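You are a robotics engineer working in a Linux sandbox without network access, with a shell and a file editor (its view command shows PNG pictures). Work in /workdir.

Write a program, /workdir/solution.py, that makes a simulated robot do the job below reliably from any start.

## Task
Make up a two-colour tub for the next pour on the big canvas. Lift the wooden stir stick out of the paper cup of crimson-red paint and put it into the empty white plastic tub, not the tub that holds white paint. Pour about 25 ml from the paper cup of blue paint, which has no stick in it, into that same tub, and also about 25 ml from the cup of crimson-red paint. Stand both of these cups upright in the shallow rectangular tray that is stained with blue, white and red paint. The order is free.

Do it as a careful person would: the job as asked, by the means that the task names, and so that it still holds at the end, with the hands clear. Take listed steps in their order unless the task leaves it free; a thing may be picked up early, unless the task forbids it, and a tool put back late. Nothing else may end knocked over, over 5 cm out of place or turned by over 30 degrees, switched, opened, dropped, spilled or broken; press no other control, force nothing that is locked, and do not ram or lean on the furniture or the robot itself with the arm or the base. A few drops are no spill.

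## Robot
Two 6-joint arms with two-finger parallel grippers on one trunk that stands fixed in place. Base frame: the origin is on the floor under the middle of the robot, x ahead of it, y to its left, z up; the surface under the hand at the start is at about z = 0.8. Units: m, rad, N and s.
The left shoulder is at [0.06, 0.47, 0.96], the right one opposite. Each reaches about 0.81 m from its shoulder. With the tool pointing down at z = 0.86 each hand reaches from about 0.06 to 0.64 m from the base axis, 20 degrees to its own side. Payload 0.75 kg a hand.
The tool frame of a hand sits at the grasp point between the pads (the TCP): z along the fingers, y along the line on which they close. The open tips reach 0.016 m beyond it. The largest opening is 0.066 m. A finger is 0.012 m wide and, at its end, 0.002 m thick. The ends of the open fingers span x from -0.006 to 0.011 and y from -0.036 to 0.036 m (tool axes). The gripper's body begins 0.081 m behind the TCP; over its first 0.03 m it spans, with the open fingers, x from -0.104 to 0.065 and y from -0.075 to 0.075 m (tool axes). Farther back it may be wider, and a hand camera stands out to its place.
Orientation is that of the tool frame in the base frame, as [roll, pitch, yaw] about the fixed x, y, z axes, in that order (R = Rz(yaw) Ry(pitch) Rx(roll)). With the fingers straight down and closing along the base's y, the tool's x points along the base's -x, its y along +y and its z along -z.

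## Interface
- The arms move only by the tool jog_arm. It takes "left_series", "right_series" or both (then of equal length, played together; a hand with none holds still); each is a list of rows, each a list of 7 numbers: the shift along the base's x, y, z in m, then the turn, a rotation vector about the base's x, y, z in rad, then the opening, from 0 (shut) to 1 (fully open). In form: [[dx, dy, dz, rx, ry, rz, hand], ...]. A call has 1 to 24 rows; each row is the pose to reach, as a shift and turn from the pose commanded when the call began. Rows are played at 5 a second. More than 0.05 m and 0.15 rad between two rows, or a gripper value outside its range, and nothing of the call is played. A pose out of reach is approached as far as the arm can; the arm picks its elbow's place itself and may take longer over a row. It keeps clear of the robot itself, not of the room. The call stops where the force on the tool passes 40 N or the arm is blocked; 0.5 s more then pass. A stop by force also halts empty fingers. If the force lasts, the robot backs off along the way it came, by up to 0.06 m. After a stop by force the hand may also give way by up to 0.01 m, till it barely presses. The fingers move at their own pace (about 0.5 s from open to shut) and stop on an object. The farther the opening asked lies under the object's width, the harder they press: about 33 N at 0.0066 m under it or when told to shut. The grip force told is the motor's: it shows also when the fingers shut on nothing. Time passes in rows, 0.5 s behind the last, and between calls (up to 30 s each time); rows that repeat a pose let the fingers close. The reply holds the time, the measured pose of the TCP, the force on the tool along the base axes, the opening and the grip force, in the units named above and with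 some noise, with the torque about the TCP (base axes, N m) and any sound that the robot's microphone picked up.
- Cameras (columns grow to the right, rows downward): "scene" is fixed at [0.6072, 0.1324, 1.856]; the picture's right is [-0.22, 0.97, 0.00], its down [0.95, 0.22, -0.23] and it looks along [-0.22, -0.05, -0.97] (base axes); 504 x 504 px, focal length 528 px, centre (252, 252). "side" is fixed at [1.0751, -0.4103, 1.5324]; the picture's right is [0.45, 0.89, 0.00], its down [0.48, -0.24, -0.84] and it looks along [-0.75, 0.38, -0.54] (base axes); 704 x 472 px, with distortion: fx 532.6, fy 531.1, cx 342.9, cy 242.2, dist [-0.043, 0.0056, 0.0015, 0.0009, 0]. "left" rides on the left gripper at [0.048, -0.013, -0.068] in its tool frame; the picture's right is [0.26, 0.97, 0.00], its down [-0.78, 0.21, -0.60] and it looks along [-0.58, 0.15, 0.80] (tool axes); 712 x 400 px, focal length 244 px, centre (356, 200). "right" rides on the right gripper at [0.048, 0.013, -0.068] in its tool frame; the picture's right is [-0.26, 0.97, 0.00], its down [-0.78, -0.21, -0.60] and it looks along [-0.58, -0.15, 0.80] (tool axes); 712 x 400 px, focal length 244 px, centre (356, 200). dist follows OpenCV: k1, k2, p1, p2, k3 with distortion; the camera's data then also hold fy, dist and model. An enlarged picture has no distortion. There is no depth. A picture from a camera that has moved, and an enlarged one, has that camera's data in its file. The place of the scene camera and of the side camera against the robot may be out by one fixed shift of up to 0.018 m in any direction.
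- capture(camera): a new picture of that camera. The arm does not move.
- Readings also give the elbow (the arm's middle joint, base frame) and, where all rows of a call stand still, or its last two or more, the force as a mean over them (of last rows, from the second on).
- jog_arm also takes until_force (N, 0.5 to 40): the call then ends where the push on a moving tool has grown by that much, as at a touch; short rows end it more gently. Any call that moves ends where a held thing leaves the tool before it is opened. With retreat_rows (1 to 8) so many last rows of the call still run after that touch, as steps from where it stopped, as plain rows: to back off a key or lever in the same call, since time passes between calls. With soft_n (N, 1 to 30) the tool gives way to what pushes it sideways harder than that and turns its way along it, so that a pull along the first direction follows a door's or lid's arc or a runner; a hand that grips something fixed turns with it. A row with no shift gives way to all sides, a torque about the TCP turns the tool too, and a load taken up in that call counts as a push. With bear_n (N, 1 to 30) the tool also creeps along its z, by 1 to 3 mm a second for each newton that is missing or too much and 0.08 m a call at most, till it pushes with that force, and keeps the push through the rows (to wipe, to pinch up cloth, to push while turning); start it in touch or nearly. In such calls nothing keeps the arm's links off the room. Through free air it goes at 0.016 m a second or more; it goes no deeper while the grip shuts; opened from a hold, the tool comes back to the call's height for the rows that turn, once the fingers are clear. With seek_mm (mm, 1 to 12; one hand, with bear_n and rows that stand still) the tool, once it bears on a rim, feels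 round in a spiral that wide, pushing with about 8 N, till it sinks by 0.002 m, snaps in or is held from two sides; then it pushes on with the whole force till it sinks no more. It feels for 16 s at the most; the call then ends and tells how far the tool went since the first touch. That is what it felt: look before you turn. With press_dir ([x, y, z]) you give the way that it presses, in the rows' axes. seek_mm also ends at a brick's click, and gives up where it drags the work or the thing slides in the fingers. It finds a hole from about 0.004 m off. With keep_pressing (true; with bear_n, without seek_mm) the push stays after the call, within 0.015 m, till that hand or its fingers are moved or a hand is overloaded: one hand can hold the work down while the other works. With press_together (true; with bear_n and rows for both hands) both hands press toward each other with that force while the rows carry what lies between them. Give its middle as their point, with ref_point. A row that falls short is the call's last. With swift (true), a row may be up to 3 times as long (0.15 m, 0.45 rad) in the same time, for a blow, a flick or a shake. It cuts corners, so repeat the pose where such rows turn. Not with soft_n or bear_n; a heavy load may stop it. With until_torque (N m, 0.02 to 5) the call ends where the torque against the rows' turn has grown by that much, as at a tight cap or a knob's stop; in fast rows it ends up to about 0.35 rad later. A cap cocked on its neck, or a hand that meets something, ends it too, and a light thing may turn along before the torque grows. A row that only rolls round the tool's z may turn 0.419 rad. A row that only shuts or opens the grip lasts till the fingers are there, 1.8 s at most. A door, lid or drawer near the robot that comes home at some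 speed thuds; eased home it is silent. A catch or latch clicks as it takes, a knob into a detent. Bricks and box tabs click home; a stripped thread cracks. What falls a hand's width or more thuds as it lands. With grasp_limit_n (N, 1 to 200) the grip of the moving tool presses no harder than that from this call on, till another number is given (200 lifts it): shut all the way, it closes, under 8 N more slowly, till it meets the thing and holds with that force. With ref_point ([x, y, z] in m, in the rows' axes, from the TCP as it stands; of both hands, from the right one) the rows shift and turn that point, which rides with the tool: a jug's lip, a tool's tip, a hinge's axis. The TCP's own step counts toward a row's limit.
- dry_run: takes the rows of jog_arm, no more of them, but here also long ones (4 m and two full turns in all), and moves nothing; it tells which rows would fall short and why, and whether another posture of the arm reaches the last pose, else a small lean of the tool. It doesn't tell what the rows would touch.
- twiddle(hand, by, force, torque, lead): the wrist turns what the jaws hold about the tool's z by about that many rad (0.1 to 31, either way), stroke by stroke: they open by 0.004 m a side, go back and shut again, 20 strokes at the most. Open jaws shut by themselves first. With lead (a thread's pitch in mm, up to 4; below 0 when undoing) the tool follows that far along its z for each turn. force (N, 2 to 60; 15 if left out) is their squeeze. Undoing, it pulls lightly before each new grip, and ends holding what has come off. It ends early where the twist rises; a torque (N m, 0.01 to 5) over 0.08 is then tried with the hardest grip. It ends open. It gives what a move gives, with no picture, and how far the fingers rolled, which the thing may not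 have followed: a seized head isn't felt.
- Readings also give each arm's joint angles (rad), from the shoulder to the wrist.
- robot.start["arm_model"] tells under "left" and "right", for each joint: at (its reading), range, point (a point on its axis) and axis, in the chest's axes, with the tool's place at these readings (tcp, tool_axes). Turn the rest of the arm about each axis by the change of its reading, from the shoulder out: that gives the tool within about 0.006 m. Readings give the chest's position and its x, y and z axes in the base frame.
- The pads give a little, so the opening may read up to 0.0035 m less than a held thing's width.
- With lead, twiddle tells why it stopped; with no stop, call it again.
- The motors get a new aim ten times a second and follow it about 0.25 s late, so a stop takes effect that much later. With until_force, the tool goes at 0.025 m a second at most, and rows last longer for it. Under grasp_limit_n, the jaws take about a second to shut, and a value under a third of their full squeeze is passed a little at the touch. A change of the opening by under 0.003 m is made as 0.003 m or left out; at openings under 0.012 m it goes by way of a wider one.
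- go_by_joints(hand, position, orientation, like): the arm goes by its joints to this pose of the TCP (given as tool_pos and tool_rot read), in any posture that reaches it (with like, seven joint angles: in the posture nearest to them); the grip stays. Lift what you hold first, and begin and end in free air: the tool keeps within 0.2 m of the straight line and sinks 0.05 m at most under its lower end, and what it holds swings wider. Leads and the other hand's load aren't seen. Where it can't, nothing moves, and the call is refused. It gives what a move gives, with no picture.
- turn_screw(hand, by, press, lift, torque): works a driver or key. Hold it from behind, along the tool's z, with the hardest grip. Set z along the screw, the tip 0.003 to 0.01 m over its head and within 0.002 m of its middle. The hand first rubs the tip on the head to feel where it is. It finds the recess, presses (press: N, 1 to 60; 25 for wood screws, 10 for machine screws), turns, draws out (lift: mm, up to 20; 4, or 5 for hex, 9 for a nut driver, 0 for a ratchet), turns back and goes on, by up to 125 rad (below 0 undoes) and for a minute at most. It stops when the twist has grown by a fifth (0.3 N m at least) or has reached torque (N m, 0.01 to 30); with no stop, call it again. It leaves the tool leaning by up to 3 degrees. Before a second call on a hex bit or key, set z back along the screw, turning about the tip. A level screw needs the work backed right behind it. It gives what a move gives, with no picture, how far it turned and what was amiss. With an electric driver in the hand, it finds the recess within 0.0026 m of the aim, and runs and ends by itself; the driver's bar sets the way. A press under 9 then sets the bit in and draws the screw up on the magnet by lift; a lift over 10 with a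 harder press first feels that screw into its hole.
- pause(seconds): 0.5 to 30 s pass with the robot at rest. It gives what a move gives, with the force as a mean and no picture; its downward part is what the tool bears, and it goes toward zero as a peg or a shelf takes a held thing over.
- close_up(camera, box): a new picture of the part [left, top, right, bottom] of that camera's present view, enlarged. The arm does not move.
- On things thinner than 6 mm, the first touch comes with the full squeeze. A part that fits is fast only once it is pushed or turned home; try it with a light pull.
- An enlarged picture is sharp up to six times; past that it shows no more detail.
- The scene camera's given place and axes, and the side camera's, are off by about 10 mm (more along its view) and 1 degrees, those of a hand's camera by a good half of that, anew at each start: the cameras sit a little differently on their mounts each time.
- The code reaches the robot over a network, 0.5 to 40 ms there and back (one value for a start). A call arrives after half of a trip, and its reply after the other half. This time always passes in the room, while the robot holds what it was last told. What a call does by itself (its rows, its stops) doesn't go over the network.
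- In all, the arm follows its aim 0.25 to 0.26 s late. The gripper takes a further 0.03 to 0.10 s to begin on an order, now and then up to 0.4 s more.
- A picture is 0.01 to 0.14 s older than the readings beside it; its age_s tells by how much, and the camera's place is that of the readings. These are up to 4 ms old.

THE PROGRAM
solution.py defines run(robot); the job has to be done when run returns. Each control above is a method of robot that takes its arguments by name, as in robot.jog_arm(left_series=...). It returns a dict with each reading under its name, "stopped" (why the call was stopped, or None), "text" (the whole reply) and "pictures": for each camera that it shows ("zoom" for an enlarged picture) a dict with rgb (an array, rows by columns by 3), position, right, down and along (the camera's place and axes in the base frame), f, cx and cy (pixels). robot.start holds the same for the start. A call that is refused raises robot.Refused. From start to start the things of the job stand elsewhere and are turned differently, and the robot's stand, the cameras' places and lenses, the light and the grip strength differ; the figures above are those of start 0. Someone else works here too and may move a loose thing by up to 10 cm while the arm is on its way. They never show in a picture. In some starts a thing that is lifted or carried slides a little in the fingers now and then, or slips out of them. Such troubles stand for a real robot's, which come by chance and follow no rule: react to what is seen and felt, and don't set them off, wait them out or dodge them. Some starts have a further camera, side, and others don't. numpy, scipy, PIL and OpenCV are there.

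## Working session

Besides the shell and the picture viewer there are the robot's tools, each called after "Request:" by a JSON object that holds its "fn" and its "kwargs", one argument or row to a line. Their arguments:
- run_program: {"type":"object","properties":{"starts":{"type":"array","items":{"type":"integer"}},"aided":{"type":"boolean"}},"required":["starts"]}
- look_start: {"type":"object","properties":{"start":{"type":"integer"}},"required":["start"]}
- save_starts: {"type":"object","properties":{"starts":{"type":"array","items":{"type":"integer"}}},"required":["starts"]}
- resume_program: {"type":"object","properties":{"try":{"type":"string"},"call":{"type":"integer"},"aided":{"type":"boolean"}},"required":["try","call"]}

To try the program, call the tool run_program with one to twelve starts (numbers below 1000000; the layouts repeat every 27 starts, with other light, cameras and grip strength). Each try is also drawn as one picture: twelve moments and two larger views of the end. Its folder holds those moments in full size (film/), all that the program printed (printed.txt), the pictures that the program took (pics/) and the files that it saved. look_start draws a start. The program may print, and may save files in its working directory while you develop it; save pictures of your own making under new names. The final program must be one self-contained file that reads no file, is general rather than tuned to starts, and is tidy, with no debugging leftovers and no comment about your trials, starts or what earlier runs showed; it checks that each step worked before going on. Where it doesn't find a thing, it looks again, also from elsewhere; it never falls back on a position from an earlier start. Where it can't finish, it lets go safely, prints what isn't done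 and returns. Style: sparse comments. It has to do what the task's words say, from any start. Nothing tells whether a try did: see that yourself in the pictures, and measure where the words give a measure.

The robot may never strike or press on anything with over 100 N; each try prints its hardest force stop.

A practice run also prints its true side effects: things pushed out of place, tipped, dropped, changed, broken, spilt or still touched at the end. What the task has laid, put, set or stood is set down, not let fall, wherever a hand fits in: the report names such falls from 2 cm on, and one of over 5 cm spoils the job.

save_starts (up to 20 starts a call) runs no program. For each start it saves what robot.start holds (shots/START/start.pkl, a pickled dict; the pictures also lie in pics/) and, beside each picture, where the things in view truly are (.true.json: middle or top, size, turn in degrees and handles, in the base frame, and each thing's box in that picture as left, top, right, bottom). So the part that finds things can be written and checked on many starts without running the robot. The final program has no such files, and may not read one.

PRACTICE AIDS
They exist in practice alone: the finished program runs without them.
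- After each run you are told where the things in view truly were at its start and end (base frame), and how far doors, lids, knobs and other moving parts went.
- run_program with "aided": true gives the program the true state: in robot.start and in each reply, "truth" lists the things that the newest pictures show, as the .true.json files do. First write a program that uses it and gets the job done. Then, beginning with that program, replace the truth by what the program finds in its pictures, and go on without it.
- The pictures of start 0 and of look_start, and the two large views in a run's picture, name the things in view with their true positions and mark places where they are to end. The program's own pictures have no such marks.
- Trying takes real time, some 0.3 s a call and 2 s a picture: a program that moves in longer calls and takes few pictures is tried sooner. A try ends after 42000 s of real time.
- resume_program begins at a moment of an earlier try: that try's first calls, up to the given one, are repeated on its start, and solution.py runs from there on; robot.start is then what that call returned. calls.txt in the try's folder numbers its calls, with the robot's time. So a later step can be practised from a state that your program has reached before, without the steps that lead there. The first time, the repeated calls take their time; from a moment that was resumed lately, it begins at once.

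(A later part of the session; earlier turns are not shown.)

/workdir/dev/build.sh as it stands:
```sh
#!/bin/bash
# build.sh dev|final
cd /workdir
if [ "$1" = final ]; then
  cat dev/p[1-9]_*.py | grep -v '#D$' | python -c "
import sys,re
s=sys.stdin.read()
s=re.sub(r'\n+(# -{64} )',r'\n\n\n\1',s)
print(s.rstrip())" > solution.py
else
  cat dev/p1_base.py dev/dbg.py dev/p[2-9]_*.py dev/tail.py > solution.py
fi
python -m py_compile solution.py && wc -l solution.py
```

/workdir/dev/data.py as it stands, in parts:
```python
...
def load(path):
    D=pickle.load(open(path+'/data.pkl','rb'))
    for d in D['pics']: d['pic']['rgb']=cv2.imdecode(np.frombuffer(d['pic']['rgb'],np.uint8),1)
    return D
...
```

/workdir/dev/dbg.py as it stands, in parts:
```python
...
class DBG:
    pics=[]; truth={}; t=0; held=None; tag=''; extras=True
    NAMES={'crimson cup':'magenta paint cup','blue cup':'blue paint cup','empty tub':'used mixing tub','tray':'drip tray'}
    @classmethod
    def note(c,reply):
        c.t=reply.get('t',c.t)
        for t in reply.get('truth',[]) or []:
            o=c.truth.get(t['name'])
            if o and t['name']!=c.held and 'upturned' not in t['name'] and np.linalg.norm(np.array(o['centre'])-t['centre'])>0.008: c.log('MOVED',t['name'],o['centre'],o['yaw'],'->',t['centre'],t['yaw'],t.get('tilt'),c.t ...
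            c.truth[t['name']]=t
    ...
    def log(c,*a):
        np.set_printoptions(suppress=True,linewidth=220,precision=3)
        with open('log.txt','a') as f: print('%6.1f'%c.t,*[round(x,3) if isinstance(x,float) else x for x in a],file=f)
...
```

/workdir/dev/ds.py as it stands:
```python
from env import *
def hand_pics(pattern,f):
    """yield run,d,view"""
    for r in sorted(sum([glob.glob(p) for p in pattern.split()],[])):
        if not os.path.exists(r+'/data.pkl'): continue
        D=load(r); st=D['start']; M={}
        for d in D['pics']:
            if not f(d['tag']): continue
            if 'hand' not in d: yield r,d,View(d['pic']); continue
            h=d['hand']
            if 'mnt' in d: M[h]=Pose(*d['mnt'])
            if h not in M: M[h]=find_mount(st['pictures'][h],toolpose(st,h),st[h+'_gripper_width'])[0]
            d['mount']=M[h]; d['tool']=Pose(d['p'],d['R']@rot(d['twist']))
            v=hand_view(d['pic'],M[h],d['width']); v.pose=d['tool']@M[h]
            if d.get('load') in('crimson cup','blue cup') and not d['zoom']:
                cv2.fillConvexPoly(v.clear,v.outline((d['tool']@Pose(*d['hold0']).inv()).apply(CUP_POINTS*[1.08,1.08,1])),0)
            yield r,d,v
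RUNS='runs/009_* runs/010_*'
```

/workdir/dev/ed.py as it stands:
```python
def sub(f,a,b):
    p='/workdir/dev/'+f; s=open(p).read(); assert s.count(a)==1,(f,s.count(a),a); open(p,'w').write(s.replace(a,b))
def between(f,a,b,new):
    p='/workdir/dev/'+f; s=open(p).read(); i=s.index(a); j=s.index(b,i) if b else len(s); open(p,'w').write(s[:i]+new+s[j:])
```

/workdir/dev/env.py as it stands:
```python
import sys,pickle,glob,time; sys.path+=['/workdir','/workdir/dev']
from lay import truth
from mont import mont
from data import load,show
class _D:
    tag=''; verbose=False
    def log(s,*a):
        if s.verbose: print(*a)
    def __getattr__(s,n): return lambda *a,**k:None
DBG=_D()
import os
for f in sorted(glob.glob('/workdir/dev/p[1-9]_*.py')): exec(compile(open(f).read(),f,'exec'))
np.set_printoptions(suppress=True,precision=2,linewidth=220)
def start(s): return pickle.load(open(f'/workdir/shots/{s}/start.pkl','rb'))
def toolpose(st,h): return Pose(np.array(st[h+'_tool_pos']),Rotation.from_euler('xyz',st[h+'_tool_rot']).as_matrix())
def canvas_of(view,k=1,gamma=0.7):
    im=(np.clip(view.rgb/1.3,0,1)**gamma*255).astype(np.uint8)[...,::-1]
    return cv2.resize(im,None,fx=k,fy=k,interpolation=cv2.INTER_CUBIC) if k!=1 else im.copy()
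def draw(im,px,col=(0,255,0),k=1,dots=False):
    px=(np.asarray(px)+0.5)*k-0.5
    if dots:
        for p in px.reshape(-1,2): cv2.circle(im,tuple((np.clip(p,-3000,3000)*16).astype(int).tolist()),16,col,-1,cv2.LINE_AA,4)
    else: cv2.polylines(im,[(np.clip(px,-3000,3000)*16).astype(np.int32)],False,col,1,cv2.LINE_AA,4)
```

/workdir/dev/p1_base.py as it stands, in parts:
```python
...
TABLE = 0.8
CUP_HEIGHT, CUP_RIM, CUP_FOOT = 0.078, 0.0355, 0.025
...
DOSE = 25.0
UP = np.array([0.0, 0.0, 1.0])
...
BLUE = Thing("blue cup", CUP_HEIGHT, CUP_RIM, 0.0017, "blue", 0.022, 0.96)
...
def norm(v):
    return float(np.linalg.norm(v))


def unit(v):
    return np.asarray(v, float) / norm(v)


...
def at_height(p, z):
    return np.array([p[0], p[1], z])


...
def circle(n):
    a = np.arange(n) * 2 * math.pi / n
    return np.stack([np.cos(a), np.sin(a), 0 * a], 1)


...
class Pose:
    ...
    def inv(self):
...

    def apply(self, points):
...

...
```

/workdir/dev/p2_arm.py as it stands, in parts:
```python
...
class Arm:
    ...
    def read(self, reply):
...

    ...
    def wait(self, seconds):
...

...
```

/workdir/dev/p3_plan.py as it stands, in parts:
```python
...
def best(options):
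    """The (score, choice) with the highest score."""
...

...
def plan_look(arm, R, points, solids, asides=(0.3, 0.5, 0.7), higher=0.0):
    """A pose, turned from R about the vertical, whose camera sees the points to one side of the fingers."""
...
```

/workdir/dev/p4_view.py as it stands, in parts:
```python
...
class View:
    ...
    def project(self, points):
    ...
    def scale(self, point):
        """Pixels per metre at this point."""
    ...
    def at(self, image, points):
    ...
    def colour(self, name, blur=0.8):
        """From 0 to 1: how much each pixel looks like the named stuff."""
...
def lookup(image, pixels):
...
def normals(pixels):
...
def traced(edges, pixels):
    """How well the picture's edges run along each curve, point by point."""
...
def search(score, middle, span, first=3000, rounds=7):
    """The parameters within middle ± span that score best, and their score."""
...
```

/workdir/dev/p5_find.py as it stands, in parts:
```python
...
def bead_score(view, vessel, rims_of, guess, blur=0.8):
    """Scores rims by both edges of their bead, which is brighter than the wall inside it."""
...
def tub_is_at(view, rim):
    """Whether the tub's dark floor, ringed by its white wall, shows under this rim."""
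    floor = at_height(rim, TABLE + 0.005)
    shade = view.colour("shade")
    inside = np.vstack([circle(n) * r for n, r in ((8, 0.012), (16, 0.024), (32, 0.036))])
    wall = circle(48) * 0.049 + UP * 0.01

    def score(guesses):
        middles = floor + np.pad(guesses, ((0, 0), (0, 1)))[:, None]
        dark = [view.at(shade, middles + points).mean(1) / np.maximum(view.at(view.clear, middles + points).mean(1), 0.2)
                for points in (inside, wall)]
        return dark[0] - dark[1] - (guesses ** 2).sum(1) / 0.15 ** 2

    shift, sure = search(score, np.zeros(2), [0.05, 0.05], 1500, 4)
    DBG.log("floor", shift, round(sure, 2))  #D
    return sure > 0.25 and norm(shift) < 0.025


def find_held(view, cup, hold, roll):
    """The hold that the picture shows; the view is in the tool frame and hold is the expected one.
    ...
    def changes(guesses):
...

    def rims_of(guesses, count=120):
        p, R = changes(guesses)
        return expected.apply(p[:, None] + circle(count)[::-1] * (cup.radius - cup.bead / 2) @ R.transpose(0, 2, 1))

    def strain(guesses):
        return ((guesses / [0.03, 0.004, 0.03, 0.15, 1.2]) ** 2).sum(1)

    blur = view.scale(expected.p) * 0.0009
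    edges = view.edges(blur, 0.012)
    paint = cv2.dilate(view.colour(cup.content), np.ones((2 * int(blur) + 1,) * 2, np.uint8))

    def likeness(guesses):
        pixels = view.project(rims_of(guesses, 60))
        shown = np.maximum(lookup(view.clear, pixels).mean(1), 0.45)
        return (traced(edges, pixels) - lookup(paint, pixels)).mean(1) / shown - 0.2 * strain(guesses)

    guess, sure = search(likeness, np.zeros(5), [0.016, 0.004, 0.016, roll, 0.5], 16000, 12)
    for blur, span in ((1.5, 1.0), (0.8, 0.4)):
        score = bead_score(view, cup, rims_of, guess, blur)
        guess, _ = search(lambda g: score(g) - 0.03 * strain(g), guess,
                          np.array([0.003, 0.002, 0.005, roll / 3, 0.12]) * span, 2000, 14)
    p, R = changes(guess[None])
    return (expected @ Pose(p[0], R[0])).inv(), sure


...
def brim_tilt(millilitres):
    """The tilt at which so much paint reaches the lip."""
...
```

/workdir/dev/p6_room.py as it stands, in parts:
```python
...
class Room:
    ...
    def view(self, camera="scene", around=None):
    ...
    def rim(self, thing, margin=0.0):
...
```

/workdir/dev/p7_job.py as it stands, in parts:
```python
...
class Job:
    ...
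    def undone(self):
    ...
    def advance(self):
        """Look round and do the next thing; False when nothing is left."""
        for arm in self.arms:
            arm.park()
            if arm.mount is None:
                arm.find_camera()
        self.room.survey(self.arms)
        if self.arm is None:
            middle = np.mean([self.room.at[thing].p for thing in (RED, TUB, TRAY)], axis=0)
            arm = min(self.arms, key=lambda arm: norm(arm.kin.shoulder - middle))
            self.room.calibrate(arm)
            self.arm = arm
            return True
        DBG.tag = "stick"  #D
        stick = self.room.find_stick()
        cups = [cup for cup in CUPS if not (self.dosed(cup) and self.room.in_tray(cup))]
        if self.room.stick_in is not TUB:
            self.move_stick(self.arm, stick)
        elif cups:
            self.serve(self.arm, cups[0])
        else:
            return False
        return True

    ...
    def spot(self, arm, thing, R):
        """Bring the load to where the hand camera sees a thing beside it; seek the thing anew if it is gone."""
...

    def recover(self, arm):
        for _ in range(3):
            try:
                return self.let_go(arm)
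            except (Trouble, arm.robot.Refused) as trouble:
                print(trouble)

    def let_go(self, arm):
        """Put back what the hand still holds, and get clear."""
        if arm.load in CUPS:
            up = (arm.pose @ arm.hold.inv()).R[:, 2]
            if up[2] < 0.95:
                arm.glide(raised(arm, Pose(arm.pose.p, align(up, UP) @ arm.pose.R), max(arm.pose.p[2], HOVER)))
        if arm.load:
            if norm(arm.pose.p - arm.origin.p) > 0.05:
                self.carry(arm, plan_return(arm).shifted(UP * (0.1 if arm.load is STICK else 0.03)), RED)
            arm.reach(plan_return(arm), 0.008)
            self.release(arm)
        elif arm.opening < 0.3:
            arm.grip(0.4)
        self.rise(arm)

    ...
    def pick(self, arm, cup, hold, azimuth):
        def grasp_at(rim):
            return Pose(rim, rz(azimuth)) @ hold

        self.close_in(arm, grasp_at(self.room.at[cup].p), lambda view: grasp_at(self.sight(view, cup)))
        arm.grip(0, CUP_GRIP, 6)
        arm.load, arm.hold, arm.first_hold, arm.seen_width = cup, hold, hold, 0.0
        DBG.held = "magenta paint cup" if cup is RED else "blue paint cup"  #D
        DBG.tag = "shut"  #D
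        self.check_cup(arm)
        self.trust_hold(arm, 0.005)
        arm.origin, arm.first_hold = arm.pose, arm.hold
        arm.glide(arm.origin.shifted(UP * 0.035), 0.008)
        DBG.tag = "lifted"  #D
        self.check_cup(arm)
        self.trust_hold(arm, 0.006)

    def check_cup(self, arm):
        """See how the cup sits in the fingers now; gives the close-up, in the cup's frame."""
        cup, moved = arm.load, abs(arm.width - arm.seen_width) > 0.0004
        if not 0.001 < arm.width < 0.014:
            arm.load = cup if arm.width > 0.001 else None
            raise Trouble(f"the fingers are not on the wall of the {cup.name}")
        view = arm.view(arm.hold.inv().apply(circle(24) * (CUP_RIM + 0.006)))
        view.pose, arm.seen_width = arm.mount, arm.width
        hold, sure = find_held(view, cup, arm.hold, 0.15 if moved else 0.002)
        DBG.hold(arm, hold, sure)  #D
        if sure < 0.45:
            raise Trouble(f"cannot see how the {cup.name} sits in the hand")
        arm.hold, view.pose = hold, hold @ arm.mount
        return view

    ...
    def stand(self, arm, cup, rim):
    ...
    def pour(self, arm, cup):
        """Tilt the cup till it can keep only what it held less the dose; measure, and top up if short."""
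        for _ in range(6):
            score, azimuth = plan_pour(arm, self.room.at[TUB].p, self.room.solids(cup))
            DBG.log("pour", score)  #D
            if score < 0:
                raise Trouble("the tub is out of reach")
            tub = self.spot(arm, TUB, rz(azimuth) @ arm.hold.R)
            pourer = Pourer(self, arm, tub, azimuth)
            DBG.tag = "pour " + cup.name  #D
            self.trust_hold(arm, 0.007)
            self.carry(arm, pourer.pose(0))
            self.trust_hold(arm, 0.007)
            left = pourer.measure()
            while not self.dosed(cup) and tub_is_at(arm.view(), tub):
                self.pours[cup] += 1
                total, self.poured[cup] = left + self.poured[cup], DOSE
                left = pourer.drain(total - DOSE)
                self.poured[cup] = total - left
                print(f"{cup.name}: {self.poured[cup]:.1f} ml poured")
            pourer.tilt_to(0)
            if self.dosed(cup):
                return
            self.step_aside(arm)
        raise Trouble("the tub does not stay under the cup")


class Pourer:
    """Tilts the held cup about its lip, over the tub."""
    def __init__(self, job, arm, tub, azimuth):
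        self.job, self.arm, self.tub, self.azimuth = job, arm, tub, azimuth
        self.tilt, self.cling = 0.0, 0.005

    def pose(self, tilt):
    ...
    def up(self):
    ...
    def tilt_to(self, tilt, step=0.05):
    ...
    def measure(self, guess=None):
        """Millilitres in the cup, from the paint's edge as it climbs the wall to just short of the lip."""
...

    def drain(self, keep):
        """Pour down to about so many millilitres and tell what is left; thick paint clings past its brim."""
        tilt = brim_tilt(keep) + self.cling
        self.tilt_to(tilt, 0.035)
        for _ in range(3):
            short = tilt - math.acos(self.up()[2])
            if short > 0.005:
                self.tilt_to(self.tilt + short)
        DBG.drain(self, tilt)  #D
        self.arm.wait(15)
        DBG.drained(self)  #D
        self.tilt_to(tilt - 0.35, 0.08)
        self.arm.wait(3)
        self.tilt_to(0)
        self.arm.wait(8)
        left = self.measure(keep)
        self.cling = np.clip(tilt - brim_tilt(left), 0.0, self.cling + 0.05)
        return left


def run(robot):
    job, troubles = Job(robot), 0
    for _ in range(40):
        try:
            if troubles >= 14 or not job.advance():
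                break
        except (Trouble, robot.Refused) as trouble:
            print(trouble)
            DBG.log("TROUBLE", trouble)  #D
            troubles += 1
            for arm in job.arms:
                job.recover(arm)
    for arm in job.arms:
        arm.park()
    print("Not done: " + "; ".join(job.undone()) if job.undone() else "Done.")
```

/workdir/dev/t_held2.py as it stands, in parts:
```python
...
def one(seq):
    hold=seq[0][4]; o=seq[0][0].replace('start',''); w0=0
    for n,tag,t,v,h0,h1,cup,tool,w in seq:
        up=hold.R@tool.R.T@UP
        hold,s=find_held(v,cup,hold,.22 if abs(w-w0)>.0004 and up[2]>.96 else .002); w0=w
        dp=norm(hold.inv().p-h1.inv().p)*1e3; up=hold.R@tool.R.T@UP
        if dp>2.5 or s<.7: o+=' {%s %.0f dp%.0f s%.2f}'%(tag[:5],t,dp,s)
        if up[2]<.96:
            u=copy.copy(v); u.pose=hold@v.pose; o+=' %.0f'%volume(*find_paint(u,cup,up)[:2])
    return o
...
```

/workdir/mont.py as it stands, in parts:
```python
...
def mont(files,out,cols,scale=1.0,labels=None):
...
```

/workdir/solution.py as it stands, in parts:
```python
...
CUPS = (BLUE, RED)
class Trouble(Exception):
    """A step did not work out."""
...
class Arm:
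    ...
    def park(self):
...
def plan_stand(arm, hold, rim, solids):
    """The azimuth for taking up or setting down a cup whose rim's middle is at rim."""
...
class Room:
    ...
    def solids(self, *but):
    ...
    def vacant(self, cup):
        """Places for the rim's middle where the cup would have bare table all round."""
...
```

```bash
cd /workdir; cat > dev/a.py <<'E'
from ds import *
ims=[]
def scorer(view,rim):
    floor = at_height(rim, TABLE + 0.005)
    shade = view.colour("shade")
    inside = np.vstack([circle(n) * r for n, r in ((8, 0.012), (16, 0.024), (32, 0.036))])
    wall = circle(48) * 0.049 + UP * 0.01
    def score(guesses):
        middles = floor + np.pad(guesses, ((0, 0), (0, 1)))[:, None]
        dark = [view.at(shade, middles + points).mean(1) / np.maximum(view.at(view.clear, middles + points).mean(1), 0.2) for points in (inside, wall)]
        return dark[0] - dark[1]- (guesses ** 2).sum(1) / 0.15 ** 2
    return score,floor,shade
for r,d,v in hand_pics('runs/013_* runs/023_*',lambda t:t.startswith('pour')):
    if d['zoom']: continue
    hold=Pose(*d['hold0']); lip=(d['tool']@hold.inv()).apply([0,CUP_RIM,0]); rim=at_height(lip,.908)
    sc,floor,shade=scorer(v,rim); g,s=search(sc,np.zeros(2),[.05,.05],1500,4)
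    if norm(g)>.014 or s<.6:
        print(r[5:],round(d['t']),(g*1e3).round(),round(s,2),(np.array(d['truth']['used mixing tub']['centre'])-rim)[:2].round(3)*1e3)
        im=canvas_of(v); draw(im,v.project(floor+[*g,0]+circle(30)*.042),dots=True); draw(im,v.project(floor+circle(30)*.042),(0,0,255),dots=True)
        c=v.project(floor).astype(int); sl=np.s_[max(0,c[1]-100):c[1]+100,max(0,c[0]-100):c[0]+100]
        ims.append(np.vstack([cv2.resize(im[sl],(200,200)),cv2.resize(cv2.cvtColor((shade[sl]*255).astype(np.uint8),8),(200,200))]))
mont(ims[:14],'m1.png',7,1)
E
python dev/a.py
```

```text
013_start10 138 [-12. -29.] 0.94 [ 1. -8.]Traceback (most recent call last):
  File "/workdir/dev/a.py", line 15, in <module>
    hold=Pose(*d['hold0']); lip=(d['tool']@hold.inv()).apply([0,CUP_RIM,0]); rim=at_height(lip,.908)
               ~^^^^^^^^^
KeyError: 'hold0'
```

```bash
cd /workdir; cat > dev/a.py <<'E'
from ds import *
ims=[]
for run in ('runs/024_start15','runs/024_start22'):
  k=0
  for r,d,v in hand_pics(run,lambda t:True):
    if not d['zoom'] or 'hold' not in d: continue
    v.pose=d['mount']; old=Pose(*d['hold'])
    if d['tag']=='shut': hold=Pose(*d['hold0'])
    hold,s=find_held(v,BLUE,hold,.22 if d['tag']=='shut' else .002); k+=1
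    if k in ((1,2,3) if '15' in run else (1,4,5)):
        im=canvas_of(v)
        for h,c in ((old,(0,0,255)),(hold,(0,255,0))): draw(im,v.project(h.inv().apply(circle(60)*(CUP_RIM-.00085))),c,dots=True)
        x=int(v.project(old.inv().p)[0]); ims.append(cv2.resize(im[:,max(0,x-330):x+190],(470,360)))
mont(ims,'m1.png',3,1)
E
python dev/a.py
```

```text
(no output)
```

View /workdir/m1.png

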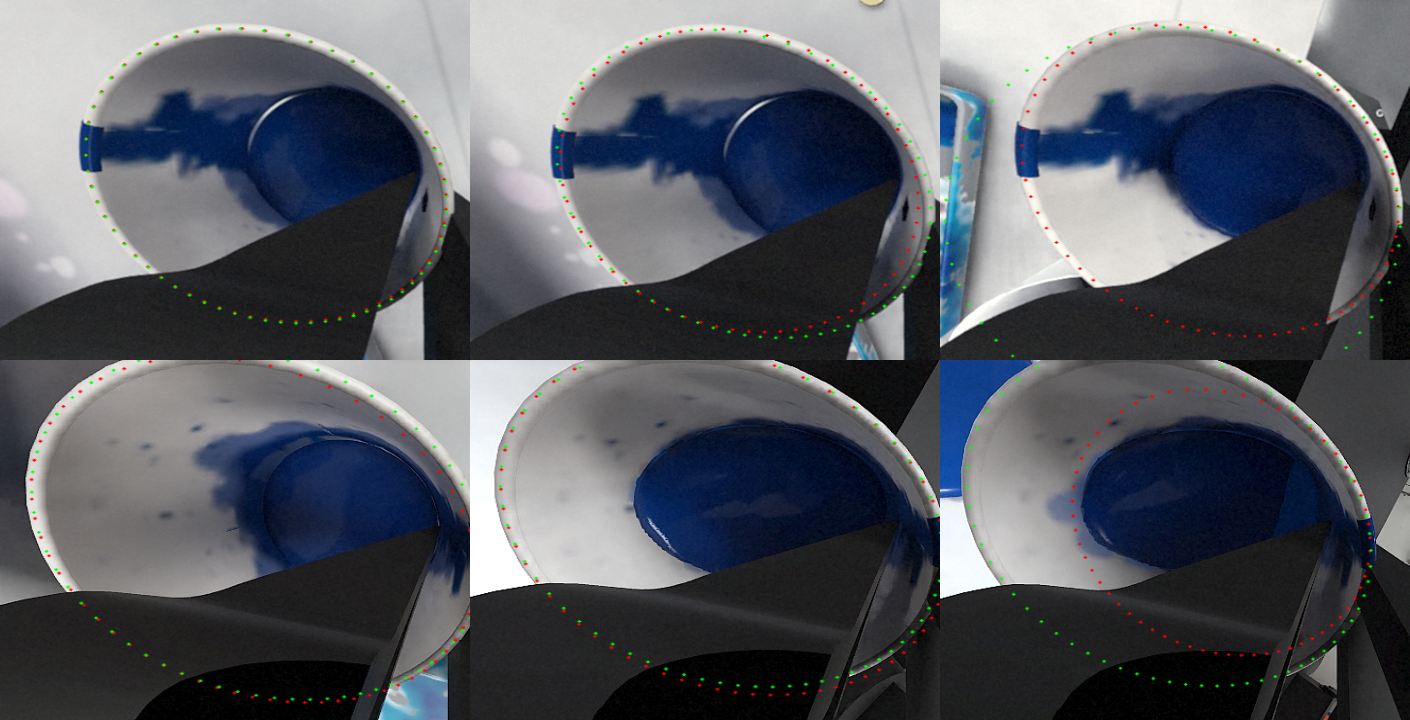

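```bash
cd /workdir; cat > dev/a.py <<'E'
from ed import *
between('p5_find.py','    blur = view.scale(expected.p) * 0.0009','    guess, sure = search(likeness, np.zeros(5)','''    blur = view.scale(expected.p) * 0.0009
    edges, paint = view.edges(blur, 0.012), view.colour(cup.content)

    def likeness(guesses):
        pixels = view.project(rims_of(guesses, 60))
        shown = np.maximum(lookup(view.clear, pixels).mean(1), 0.45)
        painted = lookup(paint, pixels - normals(pixels) * blur).mean(1) / shown
        return (traced(edges, pixels).mean(1) / shown - 1.5 * np.maximum(painted - 0.12, 0)
                - 0.2 * strain(guesses) - 0.12 * np.tanh(20 * strain(guesses * [1, 0, 1, 0, 1])))

''')
E
python dev/a.py; time python dev/t_held2.py
```

```text
023_10b 56 52 27
023_10c 77 75 55 49
023_12b 59 56 31 25
023_12c {lifte 296 dp6 s0.27}
023_12c 73 66 42 37
023_2b
023_2b {lifte 202 dp2 s0.52}
023_2b 77 74 47
023_2c 93 89 75 65
023_6b
023_6b 51 40 16
023_6c 94 90 64
023_8b 73 73 55 58 58
023_8b 47 48 33
023_8c 102 97 70
024_14b 62 67 40 39
024_15b {lifte 58 dp5 s0.95} 62 61 37 26 26
024_16b 66 67 39 38
024_22b 54 47 {pour  124 dp15 s0.82} 23 {pour  171 dp14 s0.81} 20
024_39b 74 {pour  72 dp3 s0.90} 66 39 36 36
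024_8b 71 71 {pour  124 dp3 s0.96} 45 30 26
real	1m37.323s
user	2m31.332s
sys	0m2.697s
```

```bash
cd /workdir; cat > dev/t_floor.py <<'E'
from ds import *
ims=[]
def scorer(view,rim):
    floor = at_height(rim, TABLE + 0.005)
    shade = view.colour("shade")
    inside = np.vstack([circle(n) * r for n, r in ((8, 0.012), (16, 0.024), (32, 0.036))])
    wall = circle(48) * 0.049 + UP * 0.01
    def score(guesses):
        middles = floor + np.pad(guesses, ((0, 0), (0, 1)))[:, None]
        dark = [view.at(shade, middles + points).mean(1) / np.maximum(view.at(view.clear, middles + points).mean(1), 0.2) for points in (inside, wall)]
        return dark[0] - dark[1]- (guesses ** 2).sum(1) / 0.15 ** 2
    return score,floor,shade
for r,d,v in hand_pics('runs/023_*',lambda t:t.startswith('pour')):
    if d['zoom'] or 'hand' not in d: continue
    hold=Pose(*d['hold0']); lip=(d['tool']@hold.inv()).apply([0,CUP_RIM,0]); rim=at_height(lip,.908)
    sc,floor,shade=scorer(v,rim); g,s=search(sc,np.zeros(2),[.05,.05],1500,4)
    if norm(g)>.014 or s<.7:
        print(r[5:],round(d['t']),(g*1e3).round(),round(s,2),(np.array(d['truth']['used mixing tub']['centre'])-rim)[:2].round(3)*1e3)
        im=canvas_of(v); draw(im,v.project(floor+[*g,0]+circle(30)*.042),dots=True); draw(im,v.project(floor+circle(30)*.042),(0,0,255),dots=True)
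        c=v.project(floor).astype(int); sl=np.s_[max(0,c[1]-100):c[1]+100,max(0,c[0]-100):c[0]+100]
        ims.append(np.vstack([cv2.resize(im[sl],(200,200)),cv2.resize(cv2.cvtColor((shade[sl]*255).astype(np.uint8),8),(200,200))]))
mont(ims[:7],'m1.png',7,1)
E
python dev/t_floor.py
```

```text
023_start8 199 [ 16. -23.] 0.61 [-11.  -2.]
023_start8 236 [ 14. -20.] 0.66 [-10.   1.]
023_start8 322 [-5. -1.] 0.63 [-9. -1.]
```

View /workdir/m1.png

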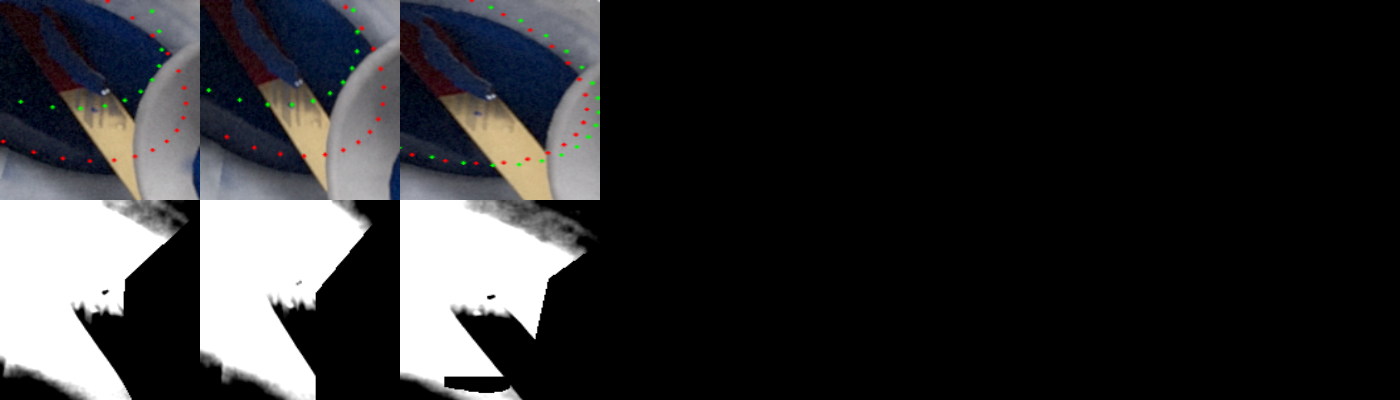

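```bash
cd /workdir; grep -n "def find_held" -A42 dev/p5_find.py | tail -16
```

```text
105-
106-    guess, sure = search(likeness, np.zeros(5), [0.016, 0.004, 0.016, roll, 0.5], 16000, 12)
107-    for blur, span in ((1.5, 1.0), (0.8, 0.4)):
108-        score = bead_score(view, cup, rims_of, guess, blur)
109-        guess, _ = search(lambda g: score(g) - 0.03 * strain(g), guess,
110-                          np.array([0.003, 0.002, 0.005, roll / 3, 0.12]) * span, 2000, 14)
111-    p, R = changes(guess[None])
112-    return (expected @ Pose(p[0], R[0])).inv(), sure
113-
114-
115-def stick_score(view, frames_of, ended=True):
116-    """Scores stick poses by wood inside their clean half and none round it."""
117-    along = np.array([0.004, 0.008, 0.015, 0.025, 0.035, 0.045, 0.055, 0.07])
118-    wood = view.colour("wood")
119-
120-    def score(guesses):
```

```bash
cd /workdir; cat > dev/a.py <<'E'
from ed import *
sub('p5_find.py','''    shade = view.colour("shade")
    inside = np.vstack''','''    shade, clear = view.colour("shade"), view.clear - view.colour("wood")
    inside = np.vstack''')
sub('p5_find.py','np.maximum(view.at(view.clear, middles + points).mean(1), 0.2)','np.maximum(view.at(clear, middles + points).mean(1), 0.2)')
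sub('p5_find.py','return sure > 0.25 and norm(shift) < 0.025','return sure > 0.25 and norm(shift) < 0.028')
between('p5_find.py','    guess, sure = search(likeness, np.zeros(5)','    p, R = changes(guess[None])\n    return (expected','''    def refined(guess):
        for score, span in zip(beads, (1.0, 0.4)):
            guess, quality = search(lambda g: score(g) - 0.03 * strain(g), guess,
                                    np.array([0.003, 0.002, 0.005, roll / 3, 0.12]) * span, 2000, 14)
        return quality, guess

    guess, sure = search(likeness, np.zeros(5), [0.016, 0.004, 0.016, roll, 0.5], 16000, 12)
    beads = [bead_score(view, cup, rims_of, guess, blur) for blur in (1.5, 0.8)]
    _, guess = best(map(refined, (guess, guess / 2) if likeness(guess[None] / 2) > sure - 0.4 else (guess,)))
''')
E
python dev/a.py; python dev/t_floor.py 2>&1 | head; time python dev/t_held2.py | tr '\n' ';'
```

```text
023_start8 199 [ 16. -23.] 0.61 [-11.  -2.]
023_start8 236 [ 14. -20.] 0.66 [-10.   1.]
023_start8 322 [-5. -1.] 0.63 [-9. -1.]
023_10b 56 52 27;023_10c 78 75 54 49;023_12b 59 57 31 25;023_12c {lifte 296 dp6 s0.27};023_12c 73 66 42 42;023_2b;023_2b {lifte 202 dp4 s0.50};023_2b 77 74 48;023_2c 93 90 76 65;023_6b;023_6b 51 40 16;023_6c 94 90 63;023_8b 73 74 56 58 57;023_8b 48 47 33;023_8c 102 97 70;024_14b 63 67 40 39;024_15b {lifte 58 dp5 s0.95} 63 62 37 26 27;024_16b 66 67 39 38;024_22b 54 47 {pour  124 dp15 s0.82} 23 {pour  171 dp14 s0.81} 20;024_39b 74 {pour  72 dp3 s0.89} 65 40 36 36;024_8b 71 71 {pour  124 dp3 s0.96} 45 30 26;
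real	2m7.279s
user	3m26.084s
sys	0m2.683s
```

```bash
cd /workdir; cat > dev/a.py <<'E'
from ed import *
between('p5_find.py','    def refined(guess):','    p, R = changes(guess[None])\n    return (expected','''    guess, sure = search(likeness, np.zeros(5), [0.016, 0.004, 0.016, roll, 0.5], 16000, 12)
    for blur, span in ((1.5, 1.0), (0.8, 0.4)):
        score = bead_score(view, cup, rims_of, guess, blur)
        guess, _ = search(lambda g: score(g) - 0.03 * strain(g), guess,
                          np.array([0.003, 0.002, 0.005, roll / 3, 0.12]) * span, 2000, 14)
    DBG.gain = (score(guess[None]) / score(0 * guess[None]))[0], norm(guess[:3]) * 1000  #D
''')
s=open('/workdir/dev/t_held2.py').read()
s=s.replace("        if dp>2.5 or s<.7:","        if tag!='shut': o+=' (%.2f %.1f)'%DBG.gain\n        if dp>2.5 or s<.7:")
open('/workdir/dev/t_held2.py','w').write(s)
E
python dev/a.py; python dev/t_held2.py
```

```text
023_10b (1.03 0.9) (1.07 0.5) 56 (1.07 0.5) 52 (1.59 0.8) 27 (1.05 0.1)
023_10c (1.00 0.1) (1.11 1.3) 77 (1.06 0.8) 75 (1.45 0.7) 55 (1.11 0.3) 49 (1.05 0.5)
023_12b (1.22 1.5) (1.51 2.4) (1.03 0.2) 59 (1.08 0.4) 56 (1.58 0.9) 31 (1.55 1.3) 25 (1.13 0.8)
023_12c (1.72 17.9) {lifte 296 dp6 s0.27}
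023_12c (1.81 2.2) (1.08 0.5) 73 (1.88 3.2) 66 (1.08 0.3) 42 (1.23 0.7) 37 (1.13 1.3)
023_2b (1.01 0.4) (1.02 0.3)
023_2b (2.86 20.0) {lifte 202 dp2 s0.52}
023_2b (1.01 0.1) (1.40 0.8) (1.14 0.4) 77 (1.07 0.3) 74 (1.57 0.8) 47 (1.04 0.2)
023_2c (1.01 0.2) (1.53 0.9) 93 (1.10 0.8) 89 (1.59 0.9) 75 (1.75 1.1) 65 (1.48 2.2) (1.00 0.1)
023_6b (1.02 0.4) (1.08 0.5)
023_6b (1.07 0.6) (1.88 1.5) (1.11 0.4) 51 (1.02 0.2) 40 (1.03 0.1) 16 (2.53 1.7) (2.08 1.6)
023_6c (1.00 0.2) (1.90 2.5) (1.10 0.2) 94 (1.05 0.2) 90 (1.17 0.6) 64 (1.84 0.9) (1.13 0.6)
023_8b (1.01 0.3) (1.37 1.2) (1.05 0.4) 73 (1.05 0.3) 73 (1.43 0.8) 55 (1.43 1.3) (1.05 0.4) 58 (1.12 0.2) 58 (1.78 0.8)
023_8b (1.01 0.1) (1.23 0.9) 47 (1.13 0.4) 48 (1.03 0.2) 33 (1.72 1.6)
023_8c (1.21 1.3) (1.07 0.4) 102 (1.12 0.8) 97 (1.11 0.3) 70 (1.37 0.3) (1.47 2.3)
024_14b (1.01 0.1) (1.19 1.1) 62 (1.02 0.1) 67 (1.48 1.8) 40 (1.03 0.2) 39
024_15b (1.02 0.9) {lifte 58 dp5 s0.95} (1.60 0.9) 62 (1.07 0.2) 61 (1.65 0.9) 37 (1.66 0.7) 26 (1.02 0.1) 26
024_16b (1.03 0.3) (1.29 0.2) 66 (1.10 0.3) 67 (1.04 0.1) 39 (1.03 0.2) 38
024_22b (1.01 0.1) (1.07 0.4) 54 (1.15 0.5) 47 (1.17 0.2) {pour  124 dp15 s0.82} 23 (1.14 0.3) {pour  171 dp14 s0.81} 20
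024_39b (1.03 0.2) (1.74 2.2) 74 (1.37 0.6) {pour  72 dp3 s0.90} 66 (2.42 3.1) 39 (1.74 1.5) 36 (1.41 1.8) 36
024_8b (1.03 0.5) (1.74 2.0) (1.18 0.6) 71 (1.21 0.2) 71 (2.10 1.8) {pour  124 dp3 s0.96} 45 (1.41 1.5) 30 (1.03 0.1) 26
```

```bash
cd /workdir; cat > dev/a.py <<'E'
from ed import *
sub('p5_find.py','''    DBG.gain = (score(guess[None]) / score(0 * guess[None]))[0], norm(guess[:3]) * 1000  #D
''','')
f='p7_job.py'
sub(f,'''    def check_cup(self, arm):
        """See how the cup sits in the fingers now; gives the close-up, in the cup's frame."""
        cup, moved = arm.load, abs(arm.width - arm.seen_width) > 0.0004
''','''    def check_cup(self, arm, roll=0.002):
        """See how the cup sits in the fingers now; gives the close-up, in the cup's frame."""
        cup = arm.load
''')
sub(f,'arm.hold, 0.15 if moved else 0.002)','arm.hold, roll)')
sub(f,'''        arm.load, arm.hold, arm.first_hold, arm.seen_width = cup, hold, hold, 0.0
''','''        arm.load, arm.hold, arm.first_hold = cup, hold, hold
''')
sub(f,'''        DBG.tag = "shut"  #D
        self.check_cup(arm)
''','''        DBG.tag = "shut"  #D
        self.check_cup(arm, 0.22)
''')
between(f,'    def drain(self, keep):','def run(robot)','''    def drain(self, keep):
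        """Tilt till about so many millilitres stay; thick paint clings past its brim."""
        self.steepest = min(brim_tilt(keep) + self.cling, 1.33)
        self.tilt_to(self.steepest, 0.035)

    def finish(self, keep):
        """Let the paint run out, right the cup and tell how much is left."""
        for _ in range(3):
            short = self.steepest - math.acos(self.up()[2])
            if short > 0.005:
                self.tilt_to(self.tilt + short)
        DBG.drain(self, self.steepest)  #D
        for _ in range(3):
            self.arm.wait(14)
            if not self.running():
                break
        self.tilt_to(self.steepest - 0.35, 0.08)
        self.arm.wait(3)
        self.tilt_to(0)
        self.arm.wait(8)
        left = self.measure(keep)
        self.cling = np.clip(self.steepest - brim_tilt(left), 0.0, self.cling + 0.04)
        return left

    def running(self):
        """Whether paint still covers the lip."""
        view = self.job.check_cup(self.arm)
        lip = circle(72) * (CUP_RIM - 0.0008)
        lip = lip[lip @ unit(self.up() * [1, 1, 0]) < -0.96 * CUP_RIM]
        cover = view.at(view.colour(self.arm.load.content), lip[None]).mean()
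        DBG.log("lip", float(cover))  #D
        return cover > 0.5


''')
sub(f,'''                self.pours[cup] += 1
                total, self.poured[cup] = left + self.poured[cup], DOSE
                left = pourer.drain(total - DOSE)
                self.poured[cup] = total - left
''','''                total = left + self.poured[cup]
                pourer.drain(total - DOSE)
                self.pours[cup], self.poured[cup] = self.pours[cup] + 1, DOSE
                left = pourer.finish(total - DOSE)
                self.poured[cup] = total - left
''')
sub(f,'self.tilt, self.cling = 0.0, 0.005','self.tilt, self.steepest, self.cling = 0.0, 0.0, 0.005')
E
python dev/a.py; cat dev/fake.py | head -90; cat dev/fk.sh
```

```text
# kinematic dry run of the job with perfect perception
from env import *
import env
class Fake:
    class Refused(Exception): pass
    def __init__(s,k):
        s.start=start(k); s.T=truth(k); s.kin={h:Kinematics(s.start,h) for h in('left','right')}
        s.q={h:np.array(s.start[h+'_joint angles'])[JOINTS] for h in s.kin}; s.w={h:.066 for h in s.kin}; s.t=0
        c=lambda n,z:Pose(at_height(s.T[n]['centre'],z),rz(np.radians(s.T[n]['yaw'])) if 'tray' in n else np.eye(3))
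        s.at={RED:c('magenta paint cup',.878),BLUE:c('blue paint cup',.878),TUB:c('used mixing tub',.908),TRAY:c('drip tray',.822)}
        s.stick=RED; s.yaw=np.radians(148); s.gap=s.other=(1,'')
    def reply(s):
        r=dict(stopped=None,text='',t=s.t)
        for h,q in s.q.items():
            P=s.kin[h].forward(q); r[h+'_joint angles']=np.insert(q,2,0); r[h+'_gripper_width']=s.w[h]
            r[h+'_tool_pos']=P.p; r[h+'_tool_rot']=Rotation.from_matrix(P.R).as_euler('xyz')
        return r
    def pause(s,seconds): s.t+=seconds; return s.reply()
    def capture(s,camera): return dict(pictures={camera:s.start['pictures'][camera]})
    def close_up(s,camera,box): return s.capture(camera)
def fake_run(k,change=None):
    R=Fake(k); G=env.__dict__; log=[]
    if change: change(R)
    job=Job(R)
    def send(arm,aims,**o):
        for q in aims:
            P=arm.kin.forward(q); R.t+=.2
            pts=laden_points(arm.load,arm.hold) if arm.load else hand_points(arm.opening)
            for n,t in R.T.items():
                if 'size' not in t or 'foot_top_z' not in t or n in('magenta stir stick','used mixing tub','blue paint cup','drip tray','magenta paint cup'): continue
                sol=Solid(np.array(t['centre']),t['foot_top_z'][1],0,(t['size'][0]/2,t['size'][1]/2),np.radians(t['yaw']))
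                R.other=min(R.other,(round(float(sol.distance(P.apply(pts)).min()),3),n+'/'+DBG.tag))
            for th,sol in [('canvas',job.room.canvas)]+[(t.name,Solid(R.at[t].p,R.at[t].p[2],t.radius)) for t in (RED,BLUE,TUB)]:
                if sol is None or (arm.load and th==arm.load.name): continue
                if th!='canvas' and norm(sol.centre-P.p)<(.045 if 'cup' in th else 0) : continue
                if (arm.load is STICK or DBG.tag=='stick over') and th in(RED.name,TUB.name): continue
                R.gap=min(R.gap,(round(float(sol.distance(P.apply(pts)).min()),3),th+'/'+DBG.tag))
        R.t+=.5; R.q[arm.hand]=arm.aim=aims[-1]; R.w[arm.hand]=max(.006,arm.opening*.066); arm.read(R.reply())
        if arm.load in CUPS: R.at[arm.load]=Pose((arm.pose@arm.hold.inv()).p,np.eye(3))
    Arm.send=send; Arm.band=lambda s,q:np.zeros(6)+1e-6
    for a in job.arms: a.play=a.play*0; a.mount=toolpose(R.start,a.hand).inv()@camera_pose(R.start['pictures'][a.hand])
    def seek(room,view,thing,near,span):
        if np.all(np.abs(R.at[thing].p-near)[:2]<span): room.at[thing]=R.at[thing]; return R.at[thing]
    Room.seek=seek; Room.calibrate=lambda s,a:setattr(a,'twist',np.zeros(3)+1e-9)
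    def hv(s,around=None):
        v=s.window(); v.pose=s.pose@s.mount; return v
    Arm.view=hv
    G['find_canvas']=lambda v,b:Solid(np.array([0.85,R.T['magenta paint cup']['centre'][1]-0.377,0]),.908,0,(.2285,.305))
    def leaning(v,ves,rim):
        if DBG.tag=='stick left': R.stick=TUB
        if ves is not R.stick: return None
        A=stick_axes(R.yaw,ves.lean); return Pose(at_height(rim,.805)-rz(R.yaw)[:,0]*ves.floor-A[:,2]*.15,A)
    G['find_leaning']=leaning; G['stick_in_hand']=lambda *a:True; G['tub_is_at']=lambda *a:True
    G['find_held']=lambda v,c,h,r:(h,1)
    vol={RED:[60,60,35],BLUE:[60,60,35]}
    def paint(v,c,up):
        V=vol[c].pop(0) if len(vol[c])>1 else vol[c][0]
        return up,brentq(lambda l:volume(up,l)-V,-.1,.05),1
    G['find_paint']=paint
    if not hasattr(Room,'_v'): Room._v=Room.view
    cache={}
    def view(room,camera='scene',around=None):
        if 'v' not in cache:
            v=cache['v']=View(R.start['pictures']['scene']); c=at_height(R.T['magenta paint cup']['centre'],.878)
            p=v.onto(v.project(find_rim(v,RED,c,.07)[0]),.878); v.pose=v.pose.shifted(c-p)
        return cache['v']
    Room.view=view
    DBG.log=lambda *a:log.append(' '.join('%.2f'%x if isinstance(x,float) else str(x) for x in a).replace('\n','')) if a[0] in('look','pour','serve','relay','stand','TROUBLE','stick grasp') else None
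    G['Job']=lambda r:job; G['print']=lambda *a:log.append(str(a[0])) if 'poured' not in str(a[0]) else None
    t0=time.time()
    try: env.run(R)
    finally: G['Job']=type(job)
    print(k,'t%.0f cpu%.0f'%(R.t,time.time()-t0),R.gap[0],R.other,'|'.join(log).replace('crimson cup','R').replace('blue cup','B')[:420])
if __name__=='__main__':
    for k in eval(sys.argv[1]): fake_run(k)
python dev/fake.py "$1" | sed 's/stick grasp/sg/; s/ 0.88\]/]/g; s/serve //g; s/\[1. 0. 0.\]//; s/stand \[[^]]*\]/st/g; s/look empty tub/lu/g; s/look tray/lt/g' | cut -c1-${2:-290}
```

```bash
cd /workdir; cat > dev/a.py <<'E'
from ed import *
f='p7_job.py'
between(f,'    def running(self):','def run(robot)','''    def running(self):
        """Whether paint still covers the lip."""
        arm, ring = self.arm, circle(72)
        ring = ring[ring @ unit(self.up() * [1, 1, 0]) < -0.96]
        lip = ring * (CUP_RIM + np.linspace(-0.003, 0.001, 12))[:, None, None]
        view = arm.view(arm.hold.inv().apply(circle(24) * (CUP_RIM + 0.006)))
        view.pose = arm.hold @ arm.mount
        cover = view.at(view.colour(arm.load.content), lip).min(0).mean()
        DBG.log("lip", float(cover))  #D
        return cover > 0.5


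''')
between(f,'    def recover(self, arm):','    def let_go(self','''    def recover(self, arm):
        for attempt in range(4):
            try:
                if attempt == 2 and arm.load in CUPS:
                    self.set_aside(arm, arm.load)
                return self.let_go(arm)
            except (Trouble, arm.robot.Refused) as trouble:
                print(trouble)

    def set_aside(self, arm, cup):
        """Stand a cup that cannot go back on the nearest bare spot."""
        for place in sorted(self.room.vacant(cup), key=lambda place: norm(place - arm.pose.p)):
            if plan_stand(arm, arm.hold, place, self.room.solids(cup))[0] > 0.3:
                return self.stand(arm, cup, place)

''')
sub(f,'''        for arm in self.arms:
            arm.park()
            if arm.mount is None:''','''        for arm in self.arms:
            if arm.load:
                raise Trouble(f"the {arm.load.name} is still in the {arm.hand} hand")
            arm.park()
            if arm.mount is None:''')
between(f,'def run(robot):',None,'''def run(robot):
    job, troubles = Job(robot), 0
    for _ in range(40):
        try:
            if not job.advance(give_up=troubles >= 14):
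                break
        except (Trouble, robot.Refused) as trouble:
            print(trouble)
            DBG.log("TROUBLE", trouble)  #D
            troubles += 1
            for arm in job.arms:
                job.recover(arm)
    print("Not done: " + "; ".join(job.undone()) if job.undone() else "Done.")
''')
between(f,'def run(robot):',None,'''def run(robot):
    job, troubles = Job(robot), 0
    for _ in range(40):
        try:
            if troubles >= 14 or not job.advance():
                break
        except (Trouble, robot.Refused) as trouble:
            print(trouble)
            DBG.log("TROUBLE", trouble)  #D
            troubles += 1
            for arm in job.arms:
                job.recover(arm)
    print("Not done: " + "; ".join(job.undone()) if job.undone() else "Done.")
''')
sub('fake.py',"G['find_paint']=paint","G['find_paint']=paint; Pourer.running=lambda s:False")
E
python dev/a.py; time bash dev/fk.sh "[0,1,6]" 200; bash dev/build.sh final; python -m pyflakes solution.py 2>&1 | head; grep -c DBG solution.py; grep -n "score, " solution.py | head -20
```

```text
0 t276 cpu3 0.006 (0.055, 'airbrush/spot empty tub') sg 0.67 [-1. -0.  0.]|lu 0.98|B 0.47|pour 0.88|lu 0.95|lt 0.77|st 0.56|R 0.38|pour 1.00|lu 0.96|lt 0.60|st 0.86|Done.
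1 t310 cpu5 0.006 (0.013, 'blue stir stick/shut') sg 0.67 [-1. -0.  0.]|lu 0.98|B 0.27|relay right 0.65 68.64 [ 0.35 -0.07 ]|B 0.27|relay right 0.65 68.64 [ 0.35 -0.07 ]|st 0.99|B 0.61|pour 0.67|lu 0.
6 t312 cpu4 0.006 (0.099, 'blue stir stick/near') sg 0.67 [-1. -0.  0.]|lu 0.98|B -1.00|relay right 0.59 68.64 [0.51 0.  ]|B -1.00|relay right 0.59 68.64 [0.51 0.  ]|st 0.53|B 0.42|pour 0.69|lu 0.95|l
1647 solution.py
python3.13: No module named pyflakes
0
411:    """The (score, choice) with the highest score."""
533:            score = min(score, 0.5 + merit(arm, straight(lifted, raised(arm, low, HOVER), 0.06), laden, solids))
544:        score, azimuth = plan_stand(arm, hold, rim, solids)
545:        options.append((score, (hold, azimuth)))
725:def search(score, middle, span, first=3000, rounds=7):
858:    shift, sure = search(score, np.zeros(2), [0.05, 0.05], 1500, 4)
1087:    guess, sure = search(score, [-0.022, 0.0], [0.022, 0.25], 3000, 8)
1338:            score, pose = plan_look(arm, R, room.rim(thing), room.solids(thing, arm.load), higher=higher)
1404:        score, hold = plan_stick_grasp(arm, stick, room.solids(RED))
1424:            score, drop = plan_stick_drop(arm, room.at[TUB].p, room.solids(TUB))
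1452:        score, (hold, azimuth) = plan_pinch(arm, self.room.at[cup].p, self.room.solids(cup), POUR_PITCHES)
1480:                        options.append((score, (arm, hold, azimuth, place)))
1482:        score, choice = best(options)
1529:        score, azimuth = plan_stand(arm, arm.hold, rim, self.room.solids(cup))
1545:            score, azimuth = plan_pour(arm, self.room.at[TUB].p, self.room.solids(cup))
real	0m12.651s
user	0m12.514s
sys	0m0.303s
```

```bash
cd /workdir; cat > dev/a.py <<'E'
from ed import *
sub('dbg.py','extras=True','extras=False')
sub('p7_job.py','''            score, pose = plan_look(arm, R, room.rim(thing), room.solids(thing, arm.load), higher=higher)
            DBG.log("look", thing.name, score)  #D
''','''            _, pose = plan_look(arm, R, room.rim(thing), room.solids(thing, arm.load), higher=higher)
''')
sub('p7_job.py','score, drop = plan_stick_drop','_, drop = plan_stick_drop')
E
python dev/a.py; bash dev/build.sh dev
```

```text
1739 solution.py
```

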